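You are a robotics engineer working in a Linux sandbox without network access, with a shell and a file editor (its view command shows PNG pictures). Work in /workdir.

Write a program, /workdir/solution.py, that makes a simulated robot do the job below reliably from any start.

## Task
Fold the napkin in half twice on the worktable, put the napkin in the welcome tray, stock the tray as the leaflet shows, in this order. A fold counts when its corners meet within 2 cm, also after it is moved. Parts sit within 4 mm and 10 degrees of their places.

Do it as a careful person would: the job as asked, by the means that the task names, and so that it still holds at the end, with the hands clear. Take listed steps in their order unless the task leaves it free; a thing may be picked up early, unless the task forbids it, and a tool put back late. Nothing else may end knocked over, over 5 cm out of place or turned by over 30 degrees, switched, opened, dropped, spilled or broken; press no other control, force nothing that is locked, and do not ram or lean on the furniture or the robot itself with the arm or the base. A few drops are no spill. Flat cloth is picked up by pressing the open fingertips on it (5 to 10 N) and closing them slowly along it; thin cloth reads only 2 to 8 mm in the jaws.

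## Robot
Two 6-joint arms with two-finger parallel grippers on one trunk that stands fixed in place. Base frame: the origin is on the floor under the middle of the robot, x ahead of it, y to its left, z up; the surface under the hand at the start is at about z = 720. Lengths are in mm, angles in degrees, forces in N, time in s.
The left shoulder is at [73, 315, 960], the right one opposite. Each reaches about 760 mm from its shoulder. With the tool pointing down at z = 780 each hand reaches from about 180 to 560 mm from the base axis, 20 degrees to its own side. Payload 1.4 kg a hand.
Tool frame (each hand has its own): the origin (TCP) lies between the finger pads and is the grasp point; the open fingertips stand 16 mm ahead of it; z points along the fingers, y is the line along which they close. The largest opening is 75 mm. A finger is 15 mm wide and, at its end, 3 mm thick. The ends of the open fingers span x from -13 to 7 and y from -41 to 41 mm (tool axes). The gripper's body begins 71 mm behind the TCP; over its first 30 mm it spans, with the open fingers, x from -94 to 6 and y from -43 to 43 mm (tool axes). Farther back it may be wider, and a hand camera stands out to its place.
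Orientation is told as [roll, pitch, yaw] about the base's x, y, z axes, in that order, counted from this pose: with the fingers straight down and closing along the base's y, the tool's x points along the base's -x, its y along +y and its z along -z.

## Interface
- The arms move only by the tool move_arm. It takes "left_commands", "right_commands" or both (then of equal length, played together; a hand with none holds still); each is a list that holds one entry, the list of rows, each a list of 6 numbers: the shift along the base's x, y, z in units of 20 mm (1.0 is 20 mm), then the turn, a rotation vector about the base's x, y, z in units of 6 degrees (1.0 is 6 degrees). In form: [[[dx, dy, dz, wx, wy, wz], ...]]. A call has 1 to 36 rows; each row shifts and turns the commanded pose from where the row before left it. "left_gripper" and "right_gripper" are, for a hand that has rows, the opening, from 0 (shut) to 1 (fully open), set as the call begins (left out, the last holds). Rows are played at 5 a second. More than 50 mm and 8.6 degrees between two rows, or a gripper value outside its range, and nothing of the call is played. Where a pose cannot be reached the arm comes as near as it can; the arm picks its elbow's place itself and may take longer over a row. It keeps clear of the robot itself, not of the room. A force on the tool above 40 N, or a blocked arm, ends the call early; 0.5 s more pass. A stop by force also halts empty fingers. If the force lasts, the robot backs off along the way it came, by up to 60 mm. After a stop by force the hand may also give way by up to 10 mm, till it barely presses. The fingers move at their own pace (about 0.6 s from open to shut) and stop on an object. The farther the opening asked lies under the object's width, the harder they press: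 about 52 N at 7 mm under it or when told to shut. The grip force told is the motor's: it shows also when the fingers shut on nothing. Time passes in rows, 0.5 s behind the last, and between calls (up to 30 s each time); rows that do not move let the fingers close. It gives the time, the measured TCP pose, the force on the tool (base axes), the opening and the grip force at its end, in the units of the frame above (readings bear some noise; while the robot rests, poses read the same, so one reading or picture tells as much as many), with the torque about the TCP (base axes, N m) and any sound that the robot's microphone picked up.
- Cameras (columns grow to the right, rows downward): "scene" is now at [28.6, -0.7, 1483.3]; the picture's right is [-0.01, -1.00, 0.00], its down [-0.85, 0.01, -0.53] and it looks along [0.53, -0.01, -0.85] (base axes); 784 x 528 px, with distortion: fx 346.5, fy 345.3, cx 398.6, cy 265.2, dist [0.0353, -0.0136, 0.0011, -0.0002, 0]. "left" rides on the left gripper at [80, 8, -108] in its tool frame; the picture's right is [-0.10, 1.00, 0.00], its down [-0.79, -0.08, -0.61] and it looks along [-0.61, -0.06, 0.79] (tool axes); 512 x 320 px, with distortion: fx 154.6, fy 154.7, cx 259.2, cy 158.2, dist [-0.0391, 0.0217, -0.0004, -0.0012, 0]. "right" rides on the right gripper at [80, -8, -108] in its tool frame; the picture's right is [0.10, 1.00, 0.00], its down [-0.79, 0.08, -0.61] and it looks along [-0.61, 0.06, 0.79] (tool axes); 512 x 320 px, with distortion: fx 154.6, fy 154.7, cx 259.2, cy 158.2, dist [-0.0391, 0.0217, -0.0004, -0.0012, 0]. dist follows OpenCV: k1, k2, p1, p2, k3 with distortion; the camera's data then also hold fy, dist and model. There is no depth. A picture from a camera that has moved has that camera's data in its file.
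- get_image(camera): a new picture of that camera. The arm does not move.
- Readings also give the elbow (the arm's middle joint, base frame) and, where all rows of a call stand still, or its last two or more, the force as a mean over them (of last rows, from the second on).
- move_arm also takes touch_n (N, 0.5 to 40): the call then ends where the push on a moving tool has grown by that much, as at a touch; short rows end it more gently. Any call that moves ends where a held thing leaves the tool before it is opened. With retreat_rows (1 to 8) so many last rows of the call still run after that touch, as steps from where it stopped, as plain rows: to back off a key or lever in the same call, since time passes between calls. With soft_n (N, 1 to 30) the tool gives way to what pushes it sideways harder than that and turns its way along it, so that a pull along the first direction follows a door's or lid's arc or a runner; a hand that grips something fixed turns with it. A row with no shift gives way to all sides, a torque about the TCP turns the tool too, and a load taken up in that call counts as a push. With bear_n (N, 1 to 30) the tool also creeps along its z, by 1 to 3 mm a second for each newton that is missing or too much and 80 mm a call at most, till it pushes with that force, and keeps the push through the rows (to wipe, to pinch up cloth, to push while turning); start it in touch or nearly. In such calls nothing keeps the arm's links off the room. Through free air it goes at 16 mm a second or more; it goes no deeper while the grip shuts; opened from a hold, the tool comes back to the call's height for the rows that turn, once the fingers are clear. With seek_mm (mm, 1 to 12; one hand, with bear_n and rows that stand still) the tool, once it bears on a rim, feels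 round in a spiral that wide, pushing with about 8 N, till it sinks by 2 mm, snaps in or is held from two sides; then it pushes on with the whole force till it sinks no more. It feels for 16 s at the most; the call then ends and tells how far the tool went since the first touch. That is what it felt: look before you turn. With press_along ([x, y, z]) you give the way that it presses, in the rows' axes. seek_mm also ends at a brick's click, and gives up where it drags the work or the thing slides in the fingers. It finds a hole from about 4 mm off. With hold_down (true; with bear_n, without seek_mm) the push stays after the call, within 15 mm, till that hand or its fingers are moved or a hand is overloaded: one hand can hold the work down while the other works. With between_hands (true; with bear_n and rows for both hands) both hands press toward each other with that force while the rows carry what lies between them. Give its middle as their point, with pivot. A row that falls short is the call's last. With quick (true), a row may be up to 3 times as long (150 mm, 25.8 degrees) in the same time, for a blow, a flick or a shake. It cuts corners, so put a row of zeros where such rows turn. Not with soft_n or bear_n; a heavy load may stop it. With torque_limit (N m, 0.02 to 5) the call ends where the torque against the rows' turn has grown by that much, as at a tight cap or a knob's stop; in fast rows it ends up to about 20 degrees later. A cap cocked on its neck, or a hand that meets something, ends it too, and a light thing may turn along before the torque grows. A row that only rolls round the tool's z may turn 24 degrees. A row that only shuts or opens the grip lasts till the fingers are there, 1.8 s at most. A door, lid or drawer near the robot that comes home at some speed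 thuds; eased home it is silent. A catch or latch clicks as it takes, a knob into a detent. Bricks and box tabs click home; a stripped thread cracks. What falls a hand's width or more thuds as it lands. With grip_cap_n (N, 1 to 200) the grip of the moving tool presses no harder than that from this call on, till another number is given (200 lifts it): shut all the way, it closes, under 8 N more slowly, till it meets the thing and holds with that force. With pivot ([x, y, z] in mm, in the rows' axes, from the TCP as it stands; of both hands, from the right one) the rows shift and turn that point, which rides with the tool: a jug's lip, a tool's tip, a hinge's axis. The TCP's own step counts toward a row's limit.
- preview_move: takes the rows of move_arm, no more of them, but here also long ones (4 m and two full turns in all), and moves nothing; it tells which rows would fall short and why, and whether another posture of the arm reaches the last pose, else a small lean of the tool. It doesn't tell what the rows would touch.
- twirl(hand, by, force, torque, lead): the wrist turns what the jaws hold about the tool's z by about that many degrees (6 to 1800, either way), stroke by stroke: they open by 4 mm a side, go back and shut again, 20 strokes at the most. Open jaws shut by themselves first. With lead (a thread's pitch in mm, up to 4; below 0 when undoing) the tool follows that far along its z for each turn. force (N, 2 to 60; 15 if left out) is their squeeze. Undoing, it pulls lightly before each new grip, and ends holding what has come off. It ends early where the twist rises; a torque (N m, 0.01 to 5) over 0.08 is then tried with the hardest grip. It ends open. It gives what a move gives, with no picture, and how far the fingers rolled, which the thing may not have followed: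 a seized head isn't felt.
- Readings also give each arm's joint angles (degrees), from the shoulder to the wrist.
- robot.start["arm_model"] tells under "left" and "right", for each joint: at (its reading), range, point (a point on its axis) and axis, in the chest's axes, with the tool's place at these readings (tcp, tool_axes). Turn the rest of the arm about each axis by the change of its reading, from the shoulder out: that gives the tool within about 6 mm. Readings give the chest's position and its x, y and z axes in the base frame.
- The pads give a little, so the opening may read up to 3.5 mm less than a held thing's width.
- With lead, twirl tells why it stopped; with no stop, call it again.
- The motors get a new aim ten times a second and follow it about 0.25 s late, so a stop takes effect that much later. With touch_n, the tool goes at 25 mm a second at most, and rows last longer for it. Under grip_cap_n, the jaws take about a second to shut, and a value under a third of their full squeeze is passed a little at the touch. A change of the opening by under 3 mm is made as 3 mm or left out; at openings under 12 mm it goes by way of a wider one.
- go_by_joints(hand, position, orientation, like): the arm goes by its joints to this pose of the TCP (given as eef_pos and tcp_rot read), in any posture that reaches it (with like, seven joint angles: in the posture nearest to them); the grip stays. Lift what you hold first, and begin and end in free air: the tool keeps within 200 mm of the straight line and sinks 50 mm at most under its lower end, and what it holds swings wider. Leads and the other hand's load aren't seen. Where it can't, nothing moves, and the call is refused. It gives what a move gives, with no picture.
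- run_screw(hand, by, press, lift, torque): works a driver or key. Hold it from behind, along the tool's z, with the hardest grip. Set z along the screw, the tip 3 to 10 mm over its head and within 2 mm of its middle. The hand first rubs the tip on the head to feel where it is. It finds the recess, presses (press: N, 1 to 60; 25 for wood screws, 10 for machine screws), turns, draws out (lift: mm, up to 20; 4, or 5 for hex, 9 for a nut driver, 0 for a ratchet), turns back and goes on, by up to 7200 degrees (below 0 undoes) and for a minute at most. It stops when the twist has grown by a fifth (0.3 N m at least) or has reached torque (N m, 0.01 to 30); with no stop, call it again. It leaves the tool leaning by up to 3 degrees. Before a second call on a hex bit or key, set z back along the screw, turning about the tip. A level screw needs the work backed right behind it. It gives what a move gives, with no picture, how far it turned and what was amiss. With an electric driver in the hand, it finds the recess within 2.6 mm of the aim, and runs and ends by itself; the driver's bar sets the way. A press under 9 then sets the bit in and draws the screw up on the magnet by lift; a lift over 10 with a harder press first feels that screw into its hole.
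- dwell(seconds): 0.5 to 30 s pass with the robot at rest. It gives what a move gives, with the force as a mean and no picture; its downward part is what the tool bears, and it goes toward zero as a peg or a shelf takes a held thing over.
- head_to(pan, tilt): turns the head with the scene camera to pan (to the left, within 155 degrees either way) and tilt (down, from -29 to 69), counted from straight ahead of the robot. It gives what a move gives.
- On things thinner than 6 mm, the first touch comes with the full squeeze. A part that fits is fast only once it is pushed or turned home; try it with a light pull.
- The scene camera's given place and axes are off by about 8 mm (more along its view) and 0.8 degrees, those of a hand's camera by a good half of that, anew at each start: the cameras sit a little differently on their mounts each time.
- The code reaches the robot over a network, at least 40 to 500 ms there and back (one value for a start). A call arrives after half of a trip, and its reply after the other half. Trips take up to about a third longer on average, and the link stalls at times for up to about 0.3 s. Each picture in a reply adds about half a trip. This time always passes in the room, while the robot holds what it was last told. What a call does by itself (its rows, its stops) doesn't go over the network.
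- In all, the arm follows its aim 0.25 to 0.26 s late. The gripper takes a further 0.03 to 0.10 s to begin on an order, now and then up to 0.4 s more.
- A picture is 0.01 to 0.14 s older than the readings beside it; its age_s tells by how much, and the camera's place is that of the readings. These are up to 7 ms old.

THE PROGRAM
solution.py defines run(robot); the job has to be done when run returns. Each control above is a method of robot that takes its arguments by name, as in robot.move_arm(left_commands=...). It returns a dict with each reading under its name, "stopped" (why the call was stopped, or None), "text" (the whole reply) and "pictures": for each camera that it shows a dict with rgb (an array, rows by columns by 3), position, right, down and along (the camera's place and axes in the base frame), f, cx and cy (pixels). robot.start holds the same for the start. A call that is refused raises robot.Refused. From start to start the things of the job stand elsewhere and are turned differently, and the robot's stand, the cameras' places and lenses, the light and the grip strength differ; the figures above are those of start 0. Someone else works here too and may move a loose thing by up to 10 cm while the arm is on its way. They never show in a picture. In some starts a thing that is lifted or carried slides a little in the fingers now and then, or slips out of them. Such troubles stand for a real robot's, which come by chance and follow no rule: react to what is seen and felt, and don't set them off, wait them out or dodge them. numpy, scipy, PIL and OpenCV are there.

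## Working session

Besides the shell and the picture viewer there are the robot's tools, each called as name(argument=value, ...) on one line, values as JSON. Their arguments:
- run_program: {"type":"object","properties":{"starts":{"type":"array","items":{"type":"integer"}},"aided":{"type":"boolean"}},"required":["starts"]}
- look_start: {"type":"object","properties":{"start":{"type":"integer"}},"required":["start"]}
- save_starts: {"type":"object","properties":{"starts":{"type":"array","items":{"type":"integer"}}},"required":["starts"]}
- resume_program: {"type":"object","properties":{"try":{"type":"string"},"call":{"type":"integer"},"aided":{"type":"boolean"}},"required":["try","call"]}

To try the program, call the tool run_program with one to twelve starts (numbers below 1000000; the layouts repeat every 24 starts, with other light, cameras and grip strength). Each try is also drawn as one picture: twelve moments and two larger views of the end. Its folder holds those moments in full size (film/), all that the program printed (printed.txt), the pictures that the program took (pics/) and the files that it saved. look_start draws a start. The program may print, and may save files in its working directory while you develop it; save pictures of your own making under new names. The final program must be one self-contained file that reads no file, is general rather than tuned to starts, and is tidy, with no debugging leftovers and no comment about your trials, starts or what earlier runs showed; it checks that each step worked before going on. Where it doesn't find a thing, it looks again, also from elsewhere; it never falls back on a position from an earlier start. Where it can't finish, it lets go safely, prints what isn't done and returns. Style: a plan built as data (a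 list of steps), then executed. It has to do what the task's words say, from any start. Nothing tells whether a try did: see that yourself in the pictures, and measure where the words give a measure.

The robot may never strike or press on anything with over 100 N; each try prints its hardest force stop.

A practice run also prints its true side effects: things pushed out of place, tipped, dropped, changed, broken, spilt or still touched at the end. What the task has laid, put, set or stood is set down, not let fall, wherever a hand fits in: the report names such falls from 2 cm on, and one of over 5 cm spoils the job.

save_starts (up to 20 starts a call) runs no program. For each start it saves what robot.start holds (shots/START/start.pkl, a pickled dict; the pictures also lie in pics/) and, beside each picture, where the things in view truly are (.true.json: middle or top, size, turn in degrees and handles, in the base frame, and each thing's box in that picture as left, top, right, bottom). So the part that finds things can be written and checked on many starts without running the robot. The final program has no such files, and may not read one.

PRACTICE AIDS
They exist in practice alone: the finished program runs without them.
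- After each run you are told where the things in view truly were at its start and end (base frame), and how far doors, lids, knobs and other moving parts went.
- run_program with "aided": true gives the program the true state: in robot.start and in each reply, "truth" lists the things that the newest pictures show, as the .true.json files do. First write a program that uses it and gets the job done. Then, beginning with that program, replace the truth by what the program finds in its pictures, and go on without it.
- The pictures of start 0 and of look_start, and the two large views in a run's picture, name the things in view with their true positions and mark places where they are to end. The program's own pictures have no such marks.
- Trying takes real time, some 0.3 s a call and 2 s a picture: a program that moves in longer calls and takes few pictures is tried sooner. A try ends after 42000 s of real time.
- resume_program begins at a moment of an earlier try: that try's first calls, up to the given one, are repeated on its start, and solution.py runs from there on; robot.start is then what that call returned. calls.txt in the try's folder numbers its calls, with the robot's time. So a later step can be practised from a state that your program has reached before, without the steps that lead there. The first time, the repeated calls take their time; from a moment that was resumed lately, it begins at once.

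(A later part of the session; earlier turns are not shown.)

run_program(starts=[21,45,69,93,5,29,49,94], aided=true)

```text
start 21: the program ran to its end; ended at 240 s after 94 calls; force stops 0; side effects: none; picture: runs/013_start21/film.png
truly, at the start (base frame, mm): napkin middle [457.0, 90.0, 742.0], its own corners [[462.0, 88.0, 720.0], [503.0, 10.0, 725.0], [401.0, 56.0, 721.0], [464.0, 182.0, 721.0]], 20% lying open; worktable top [660.0, 45.0, 720.0], turned -90.0 degrees; welcome tray top [414.0, -233.0, 726.0], turned -84.0 degrees; welcome tray middle [476.0, -227.0, 734.0], turned -84.0 degrees; schnapps flask middle [650.0, 537.0, 740.0], turned -29.0 degrees; cranberry jam jar middle [659.0, 307.0, 740.0], turned 88.0 degrees; apricot jam jar middle [350.0, 340.0, 753.0], turned -90.0 degrees; little honey jar middle [495.0, 340.0, 753.0], turned -90.0 degrees; pewter cup middle [505.0, 513.0, 736.0], turned -2.0 degrees; pewter cup middle [420.0, 420.0, 751.0], turned -90.0 degrees; souvenir cow bell middle [420.0, 340.0, 757.0], turned -90.0 degrees; wooden heart middle [328.0, 401.0, 759.0], turned -170.0 degrees; pantry board middle [460.0, 380.0, 724.0], turned -90.0 degrees
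truly, at the end (base frame, mm): napkin middle [286.0, 22.0, 730.0], its own corners [[274.0, 195.0, 721.0], [325.0, 19.0, 727.0], [354.0, -22.0, 722.0], [411.0, 7.0, 721.0]], 31% lying open; worktable top [660.0, 45.0, 720.0], turned -90.0 degrees; welcome tray top [414.0, -233.0, 726.0], turned -84.0 degrees; welcome tray middle [476.0, -227.0, 734.0], turned -84.0 degrees; schnapps flask middle [650.0, 537.0, 740.0], turned -29.0 degrees; cranberry jam jar middle [659.0, 307.0, 740.0], turned 88.0 degrees; apricot jam jar middle [350.0, 340.0, 753.0], turned -90.0 degrees; little honey jar middle [495.0, 340.0, 753.0], turned -90.0 degrees; pewter cup middle [505.0, 513.0, 736.0], turned -2.0 degrees; pewter cup middle [420.0, 420.0, 751.0], turned -90.0 degrees; souvenir cow bell middle [420.0, 340.0, 757.0], turned -90.0 degrees; wooden heart middle [328.0, 401.0, 759.0], turned -170.0 degrees; pantry board middle [460.0, 380.0, 724.0], turned -90.0 degrees
EXC  File "/workdir/dev/sol.py", line 930, in pinch
    self.travel({arm: self.raised(arm, pose, 75) for arm, pose in poses.items()}, {arm: opening for arm in poses})
                                                                  ^^^^^^^^^^^
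AttributeError: 'NoneType' object has no attribute 'items'

start 45: the program ran to its end; ended at 383 s after 159 calls; force stops 0; side effects: none; picture: runs/013_start45/film.png
truly, at the start (base frame, mm): napkin middle [457.0, 90.0, 742.0], its own corners [[462.0, 88.0, 720.0], [503.0, 10.0, 725.0], [401.0, 56.0, 721.0], [464.0, 182.0, 721.0]], 20% lying open; worktable top [660.0, 45.0, 720.0], turned -90.0 degrees; welcome tray top [414.0, -233.0, 726.0], turned -84.0 degrees; welcome tray middle [476.0, -227.0, 734.0], turned -84.0 degrees; schnapps flask middle [650.0, 537.0, 740.0], turned -29.0 degrees; cranberry jam jar middle [659.0, 307.0, 740.0], turned 88.0 degrees; apricot jam jar middle [350.0, 340.0, 753.0], turned -90.0 degrees; little honey jar middle [495.0, 340.0, 753.0], turned -90.0 degrees; pewter cup middle [505.0, 513.0, 736.0], turned -2.0 degrees; pewter cup middle [420.0, 420.0, 751.0], turned -90.0 degrees; souvenir cow bell middle [420.0, 340.0, 757.0], turned -90.0 degrees; wooden heart middle [328.0, 401.0, 759.0], turned -170.0 degrees; pantry board middle [460.0, 380.0, 724.0], turned -90.0 degrees
truly, at the end (base frame, mm): napkin middle [352.0, 57.0, 725.0], its own corners [[305.0, -93.0, 737.0], [475.0, -76.0, 726.0], [463.0, 182.0, 721.0], [291.0, 185.0, 733.0]], 69% lying open; worktable top [660.0, 45.0, 720.0], turned -90.0 degrees; welcome tray top [414.0, -233.0, 726.0], turned -84.0 degrees; welcome tray middle [476.0, -227.0, 734.0], turned -84.0 degrees; schnapps flask middle [650.0, 537.0, 740.0], turned -29.0 degrees; cranberry jam jar middle [659.0, 307.0, 740.0], turned 88.0 degrees; apricot jam jar middle [350.0, 340.0, 753.0], turned -90.0 degrees; little honey jar middle [495.0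, 340.0, 753.0], turned -90.0 degrees; pewter cup middle [505.0, 513.0, 736.0], turned -2.0 degrees; pewter cup middle [420.0, 420.0, 751.0], turned -90.0 degrees; souvenir cow bell middle [420.0, 340.0, 757.0], turned -90.0 degrees; wooden heart middle [328.0, 401.0, 759.0], turned -170.0 degrees

start 69: the program ran to its end; ended at 225 s after 88 calls; force stops 0; side effects: none; picture: runs/013_start69/film.png
truly, at the start (base frame, mm): napkin middle [457.0, 90.0, 742.0], its own corners [[462.0, 88.0, 720.0], [503.0, 10.0, 725.0], [401.0, 56.0, 721.0], [464.0, 182.0, 721.0]], 20% lying open; worktable top [660.0, 45.0, 720.0], turned -90.0 degrees; welcome tray top [414.0, -233.0, 726.0], turned -84.0 degrees; welcome tray middle [476.0, -227.0, 734.0], turned -84.0 degrees; schnapps flask middle [650.0, 537.0, 740.0], turned -29.0 degrees; cranberry jam jar middle [659.0, 307.0, 740.0], turned 88.0 degrees; apricot jam jar middle [350.0, 340.0, 753.0], turned -90.0 degrees; little honey jar middle [495.0, 340.0, 753.0], turned -90.0 degrees; pewter cup middle [505.0, 513.0, 736.0], turned -2.0 degrees; pewter cup middle [420.0, 420.0, 751.0], turned -90.0 degrees; souvenir cow bell middle [420.0, 340.0, 757.0], turned -90.0 degrees; wooden heart middle [328.0, 401.0, 759.0], turned -170.0 degrees; pantry board middle [460.0, 380.0, 724.0], turned -90.0 degrees
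truly, at the end (base frame, mm): napkin middle [264.0, 122.0, 731.0], its own corners [[302.0, 44.0, 721.0], [308.0, -18.0, 721.0], [338.0, 142.0, 721.0], [253.0, 307.0, 721.0]], 25% lying open; worktable top [660.0, 45.0, 720.0], turned -90.0 degrees; welcome tray top [414.0, -233.0, 726.0], turned -84.0 degrees; welcome tray middle [476.0, -227.0, 734.0], turned -84.0 degrees; schnapps flask middle [650.0, 537.0, 740.0], turned -29.0 degrees; cranberry jam jar middle [659.0, 307.0, 740.0], turned 88.0 degrees; apricot jam jar middle [350.0, 340.0, 753.0], turned -90.0 degrees; little honey jar middle [495.0, 340.0, 753.0], turned -90.0 degrees; pewter cup middle [505.0, 513.0, 736.0], turned -2.0 degrees; pewter cup middle [420.0, 420.0, 751.0], turned -90.0 degrees; souvenir cow bell middle [420.0, 340.0, 757.0], turned -90.0 degrees; wooden heart middle [328.0, 401.0, 759.0], turned -170.0 degrees; pantry board middle [460.0, 380.0, 724.0], turned -90.0 degrees

start 93: the program ran to its end; ended at 352 s after 158 calls; force stops 0; side effects: none; picture: runs/013_start93/film.png
truly, at the start (base frame, mm): napkin middle [457.0, 90.0, 742.0], its own corners [[462.0, 88.0, 720.0], [503.0, 10.0, 725.0], [401.0, 56.0, 721.0], [464.0, 182.0, 721.0]], 20% lying open; worktable top [660.0, 45.0, 720.0], turned -90.0 degrees; welcome tray top [414.0, -233.0, 726.0], turned -84.0 degrees; welcome tray middle [476.0, -227.0, 734.0], turned -84.0 degrees; schnapps flask middle [650.0, 537.0, 740.0], turned -29.0 degrees; cranberry jam jar middle [659.0, 307.0, 740.0], turned 88.0 degrees; apricot jam jar middle [350.0, 340.0, 753.0], turned -90.0 degrees; little honey jar middle [495.0, 340.0, 753.0], turned -90.0 degrees; pewter cup middle [505.0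, 513.0, 736.0], turned -2.0 degrees; pewter cup middle [420.0, 420.0, 751.0], turned -90.0 degrees; souvenir cow bell middle [420.0, 340.0, 757.0], turned -90.0 degrees; wooden heart middle [328.0, 401.0, 759.0], turned -170.0 degrees; pantry board middle [460.0, 380.0, 724.0], turned -90.0 degrees
truly, at the end (base frame, mm): napkin middle [382.0, 69.0, 722.0], its own corners [[496.0, 215.0, 721.0], [489.0, -79.0, 721.0], [289.0, -52.0, 750.0], [291.0, 189.0, 738.0]], 80% lying open; worktable top [660.0, 45.0, 720.0], turned -90.0 degrees; welcome tray top [414.0, -233.0, 726.0], turned -84.0 degrees; welcome tray middle [476.0, -227.0, 734.0], turned -84.0 degrees; schnapps flask middle [650.0, 537.0, 740.0], turned -29.0 degrees; cranberry jam jar middle [659.0, 307.0, 740.0], turned 88.0 degrees; apricot jam jar middle [350.0, 340.0, 753.0], turned -90.0 degrees; little honey jar middle [495.0, 340.0, 753.0], turned -90.0 degrees; pewter cup middle [505.0, 513.0, 736.0], turned -2.0 degrees; pewter cup middle [420.0, 420.0, 751.0], turned -90.0 degrees; souvenir cow bell middle [420.0, 340.0, 757.0], turned -90.0 degrees; wooden heart middle [328.0, 401.0, 759.0], turned -170.0 degrees; pantry board middle [460.0, 380.0, 724.0], turned -90.0 degrees

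start 5: the program ran to its end; ended at 75 s after 35 calls; force stops 0; side effects: none; picture: runs/013_start5/film.png
truly, at the start (base frame, mm): napkin middle [457.0, 40.0, 742.0], its own corners [[462.0, 38.0, 720.0], [503.0, -40.0, 725.0], [401.0, 6.0, 721.0], [464.0, 132.0, 721.0]], 20% lying open; worktable top [660.0, -5.0, 720.0], turned -90.0 degrees; welcome tray top [485.0, -279.0, 726.0], turned 180.0 degrees; welcome tray middle [485.0, -342.0, 734.0], turned 180.0 degrees; schnapps flask middle [541.0, 495.0, 740.0], turned 1.0 degrees; cranberry jam jar middle [592.0, 264.0, 753.0], turned -176.0 degrees; apricot jam jar middle [258.0, 251.0, 739.0], turned 107.0 degrees; little honey jar middle [644.0, 383.0, 740.0], turned -89.0 degrees; pewter cup middle [487.0, 371.0, 751.0], turned -88.0 degrees; pewter cup middle [398.0, 463.0, 736.0], turned -8.0 degrees; souvenir cow bell middle [415.0, 288.0, 757.0], turned -88.0 degrees; wooden heart middle [311.0, 468.0, 730.0], turned 8.0 degrees; pantry board middle [454.0, 329.0, 724.0], turned -88.0 degrees; welcome tray leaflet middle [721.0, -66.0, 853.0], turned -89.0 degrees
truly, at the end (base frame, mm): napkin middle [302.0, 21.0, 726.0], its own corners [[465.0, 14.0, 721.0], [285.0, -154.0, 723.0], [330.0, 29.0, 721.0], [252.0, 215.0, 721.0]], 55% lying open; worktable top [660.0, -5.0, 720.0], turned -90.0 degrees; welcome tray top [485.0, -279.0, 726.0], turned 180.0 degrees; welcome tray middle [485.0, -342.0, 734.0], turned 180.0 degrees; schnapps flask middle [541.0, 495.0, 740.0], turned 1.0 degrees; cranberry jam jar middle [592.0, 264.0, 753.0], turned -176.0 degrees; apricot jam jar middle [258.0, 251.0, 739.0], turned 107.0 degrees; little honey jar middle [644.0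, 383.0, 740.0], turned -89.0 degrees; pewter cup middle [487.0, 371.0, 751.0], turned -88.0 degrees; pewter cup middle [398.0, 463.0, 736.0], turned -8.0 degrees; souvenir cow bell middle [415.0, 288.0, 757.0], turned -88.0 degrees; wooden heart middle [311.0, 468.0, 730.0], turned 8.0 degrees
EXC  File "/workdir/dev/sol.py", line 930, in pinch
    self.travel({arm: self.raised(arm, pose, 75) for arm, pose in poses.items()}, {arm: opening for arm in poses})
                                                                  ^^^^^^^^^^^
AttributeError: 'NoneType' object has no attribute 'items'

start 29: the program ran to its end; ended at 73 s after 36 calls; force stops 0; side effects: none; picture: runs/013_start29/film.png
truly, at the start (base frame, mm): napkin middle [457.0, 40.0, 742.0], its own corners [[462.0, 38.0, 720.0], [503.0, -40.0, 725.0], [401.0, 6.0, 721.0], [464.0, 132.0, 721.0]], 20% lying open; worktable top [660.0, -5.0, 720.0], turned -90.0 degrees; welcome tray top [485.0, -279.0, 726.0], turned 180.0 degrees; welcome tray middle [485.0, -342.0, 734.0], turned 180.0 degrees; schnapps flask middle [541.0, 495.0, 740.0], turned 1.0 degrees; cranberry jam jar middle [592.0, 264.0, 753.0], turned -176.0 degrees; apricot jam jar middle [258.0, 251.0, 739.0], turned 107.0 degrees; little honey jar middle [644.0, 383.0, 740.0], turned -89.0 degrees; pewter cup middle [487.0, 371.0, 751.0], turned -88.0 degrees; pewter cup middle [398.0, 463.0, 736.0], turned -8.0 degrees; souvenir cow bell middle [415.0, 288.0, 757.0], turned -88.0 degrees; wooden heart middle [311.0, 468.0, 730.0], turned 8.0 degrees; pantry board middle [454.0, 329.0, 724.0], turned -88.0 degrees
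truly, at the end (base frame, mm): napkin middle [291.0, -11.0, 720.0], its own corners [[394.0, -47.0, 721.0], [287.0, -146.0, 735.0], [240.0, -85.0, 620.0], [263.0, 124.0, 736.0]], 42% lying open; worktable top [660.0, -5.0, 720.0], turned -90.0 degrees; welcome tray top [485.0, -279.0, 726.0], turned 180.0 degrees; welcome tray middle [485.0, -342.0, 734.0], turned 180.0 degrees; schnapps flask middle [541.0, 495.0, 740.0], turned 1.0 degrees; cranberry jam jar middle [592.0, 264.0, 753.0], turned -176.0 degrees; apricot jam jar middle [258.0, 251.0, 739.0], turned 107.0 degrees; little honey jar middle [644.0, 383.0, 740.0], turned -89.0 degrees; pewter cup middle [487.0, 371.0, 751.0], turned -88.0 degrees; pewter cup middle [398.0, 463.0, 736.0], turned -8.0 degrees; souvenir cow bell middle [415.0, 288.0, 757.0], turned -88.0 degrees; wooden heart middle [311.0, 468.0, 730.0], turned 8.0 degrees
EXC  File "/workdir/dev/sol.py", line 930, in pinch
    self.travel({arm: self.raised(arm, pose, 75) for arm, pose in poses.items()}, {arm: opening for arm in poses})
                                                                  ^^^^^^^^^^^
AttributeError: 'NoneType' object has no attribute 'items'

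start 49: the program ran to its end; ended at 77 s after 36 calls; force stops 0; side effects: none; picture: runs/013_start49/film.png
truly, at the start (base frame, mm): napkin middle [457.0, -60.0, 742.0], its own corners [[462.0, -62.0, 720.0], [503.0, -140.0, 725.0], [401.0, -94.0, 721.0], [464.0, 32.0, 721.0]], 20% lying open; worktable top [660.0, -105.0, 720.0], turned -90.0 degrees; welcome tray top [431.0, -384.0, 726.0], turned -90.0 degrees; welcome tray middle [494.0, -384.0, 734.0], turned -90.0 degrees; schnapps flask middle [609.0, 392.0, 740.0], turned 180.0 degrees; cranberry jam jar middle [654.0, 196.0, 740.0], turned 95.0 degrees; apricot jam jar middle [322.0, 159.0, 753.0], turned 1.0 degrees; little honey jar middle [534.0, 312.0, 753.0], turned -153.0 degrees; pewter cup middle [360.0, 285.0, 751.0], turned 122.0 degrees; pewter cup middle [420.0, 270.0, 751.0], turned -90.0 degrees; souvenir cow bell middle [420.0, 190.0, 757.0], turned -90.0 degrees; wooden heart middle [369.0, 155.0, 759.0], turned 92.0 degrees; pantry board middle [460.0, 230.0, 724.0], turned -90.0 degrees
truly, at the end (base frame, mm): napkin middle [276.0, -50.0, 730.0], its own corners [[383.0, -96.0, 721.0], [293.0, -159.0, 724.0], [344.0, -30.0, 721.0], [232.0, 121.0, 700.0]], 29% lying open; worktable top [660.0, -105.0, 720.0], turned -90.0 degrees; welcome tray top [431.0, -384.0, 726.0], turned -90.0 degrees; welcome tray middle [494.0, -384.0, 734.0], turned -90.0 degrees; schnapps flask middle [609.0, 392.0, 740.0], turned 180.0 degrees; cranberry jam jar middle [654.0, 196.0, 740.0], turned 95.0 degrees; apricot jam jar middle [322.0, 159.0, 753.0], turned 1.0 degrees; little honey jar middle [534.0, 312.0, 753.0], turned -153.0 degrees; pewter cup middle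 [360.0, 285.0, 751.0], turned 122.0 degrees; pewter cup middle [420.0, 270.0, 751.0], turned -90.0 degrees; souvenir cow bell middle [420.0, 190.0, 757.0], turned -90.0 degrees; wooden heart middle [369.0, 155.0, 759.0], turned 92.0 degrees
EXC  File "/workdir/dev/sol.py", line 930, in pinch
    self.travel({arm: self.raised(arm, pose, 75) for arm, pose in poses.items()}, {arm: opening for arm in poses})
                                                                  ^^^^^^^^^^^
AttributeError: 'NoneType' object has no attribute 'items'

start 94: the program ran to its end; ended at 118 s after 45 calls; force stops 0; side effects: none; picture: runs/013_start94/film.png
truly, at the start (base frame, mm): napkin middle [507.0, -10.0, 742.0], its own corners [[512.0, -12.0, 720.0], [553.0, -90.0, 725.0], [451.0, -44.0, 721.0], [514.0, 82.0, 721.0]], 20% lying open; worktable top [710.0, -55.0, 720.0], turned -90.0 degrees; welcome tray top [488.0, -397.0, 726.0], turned -100.0 degrees; welcome tray middle [550.0, -408.0, 734.0], turned -100.0 degrees; schnapps flask middle [611.0, 434.0, 740.0], turned 1.0 degrees; cranberry jam jar middle [620.0, 240.0, 753.0], turned -90.0 degrees; apricot jam jar middle [388.0, 218.0, 753.0], turned -89.0 degrees; little honey jar middle [313.0, 330.0, 739.0], turned -91.0 degrees; pewter cup middle [545.0, 320.0, 751.0], turned -90.0 degrees; pewter cup middle [473.0, 347.0, 751.0], turned 90.0 degrees; souvenir cow bell middle [470.0, 240.0, 757.0], turned -90.0 degrees; wooden heart middle [412.0, 352.0, 759.0], turned 38.0 degrees; pantry board middle [510.0, 280.0, 724.0], turned -90.0 degrees
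truly, at the end (base frame, mm): napkin middle [341.0, -10.0, 727.0], its own corners [[505.0, -31.0, 721.0], [304.0, -182.0, 731.0], [361.0, -16.0, 721.0], [313.0, 189.0, 727.0]], 57% lying open; worktable top [710.0, -55.0, 720.0], turned -90.0 degrees; welcome tray top [488.0, -397.0, 726.0], turned -100.0 degrees; welcome tray middle [550.0, -408.0, 734.0], turned -100.0 degrees; schnapps flask middle [611.0, 434.0, 740.0], turned 1.0 degrees; cranberry jam jar middle [620.0, 240.0, 753.0], turned -90.0 degrees; apricot jam jar middle [388.0, 218.0, 753.0], turned -89.0 degrees; little honey jar middle [313.0, 330.0, 739.0], turned -91.0 degrees; pewter cup middle [545.0, 320.0, 751.0], turned -90.0 degrees; pewter cup middle [473.0, 347.0, 751.0], turned 90.0 degrees; souvenir cow bell middle [470.0, 240.0, 757.0], turned -90.0 degrees; wooden heart middle [412.0, 352.0, 759.0], turned 38.0 degrees
EXC  File "/workdir/dev/sol.py", line 930, in pinch
    self.travel({arm: self.raised(arm, pose, 75) for arm, pose in poses.items()}, {arm: opening for arm in poses})
                                                                  ^^^^^^^^^^^
AttributeError: 'NoneType' object has no attribute 'items'
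```

```bash
cd /workdir; ls dev dev/src runs | head -120; wc -l dev/src/*.py dev/*.py
```

```text
dev:
__pycache__
a.png
b.png
base.py
bot0.py
build.py
cl.py
edge.py
fric.py
fric2.py
hs.py
kin0.py
m0.png
m1.png
m2.png
m3.png
mont.py
o.txt
reach.py
rect.py
reg.py
reg19.pkl
reg2.pkl
reg44.pkl
reg8.pkl
sol.py
src
t1.py
t10.py
t2.py
t3.py
t4.py
t5.py
t6.py
t7.py
t8.py
t9.py
tips.py
truth.txt
vw.py

dev/src:
a_geometry.py
b_table.py
c_arms.py
d_room.py
g_cloth.py
k_hands.py
m_napkin.py

runs:
003_start0
004_start18
004_start5
005_start19
005_start2
005_start44
005_start8
006_start18
007_start18
007_start8
008_start18
009_start114
009_start138
009_start162
009_start18
009_start186
009_start42
009_start66
009_start90
010_start114
010_start138
010_start18
010_start42
010_start66
010_start90
012_start1
012_start18
012_start2
012_start21
012_start22
012_start5
013_start21
013_start29
013_start45
013_start49
013_start5
013_start69
013_start93
013_start94
   202 dev/src/a_geometry.py
   159 dev/src/b_table.py
   328 dev/src/c_arms.py
    35 dev/src/d_room.py
    70 dev/src/g_cloth.py
    68 dev/src/k_hands.py
   123 dev/src/m_napkin.py
    95 dev/base.py
    74 dev/bot0.py
     4 dev/build.py
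    55 dev/cl.py
    15 dev/edge.py
    24 dev/fric.py
    17 dev/fric2.py
   101 dev/hs.py
    20 dev/kin0.py
    15 dev/mont.py
    18 dev/reach.py
    14 dev/rect.py
   166 dev/reg.py
   997 dev/sol.py
     9 dev/t1.py
    13 dev/t10.py
    15 dev/t2.py
    29 dev/t3.py
    32 dev/t4.py
    21 dev/t5.py
    14 dev/t6.py
    19 dev/t7.py
    13 dev/t8.py
    18 dev/t9.py
    27 dev/tips.py
    19 dev/vw.py
  2829 total
```

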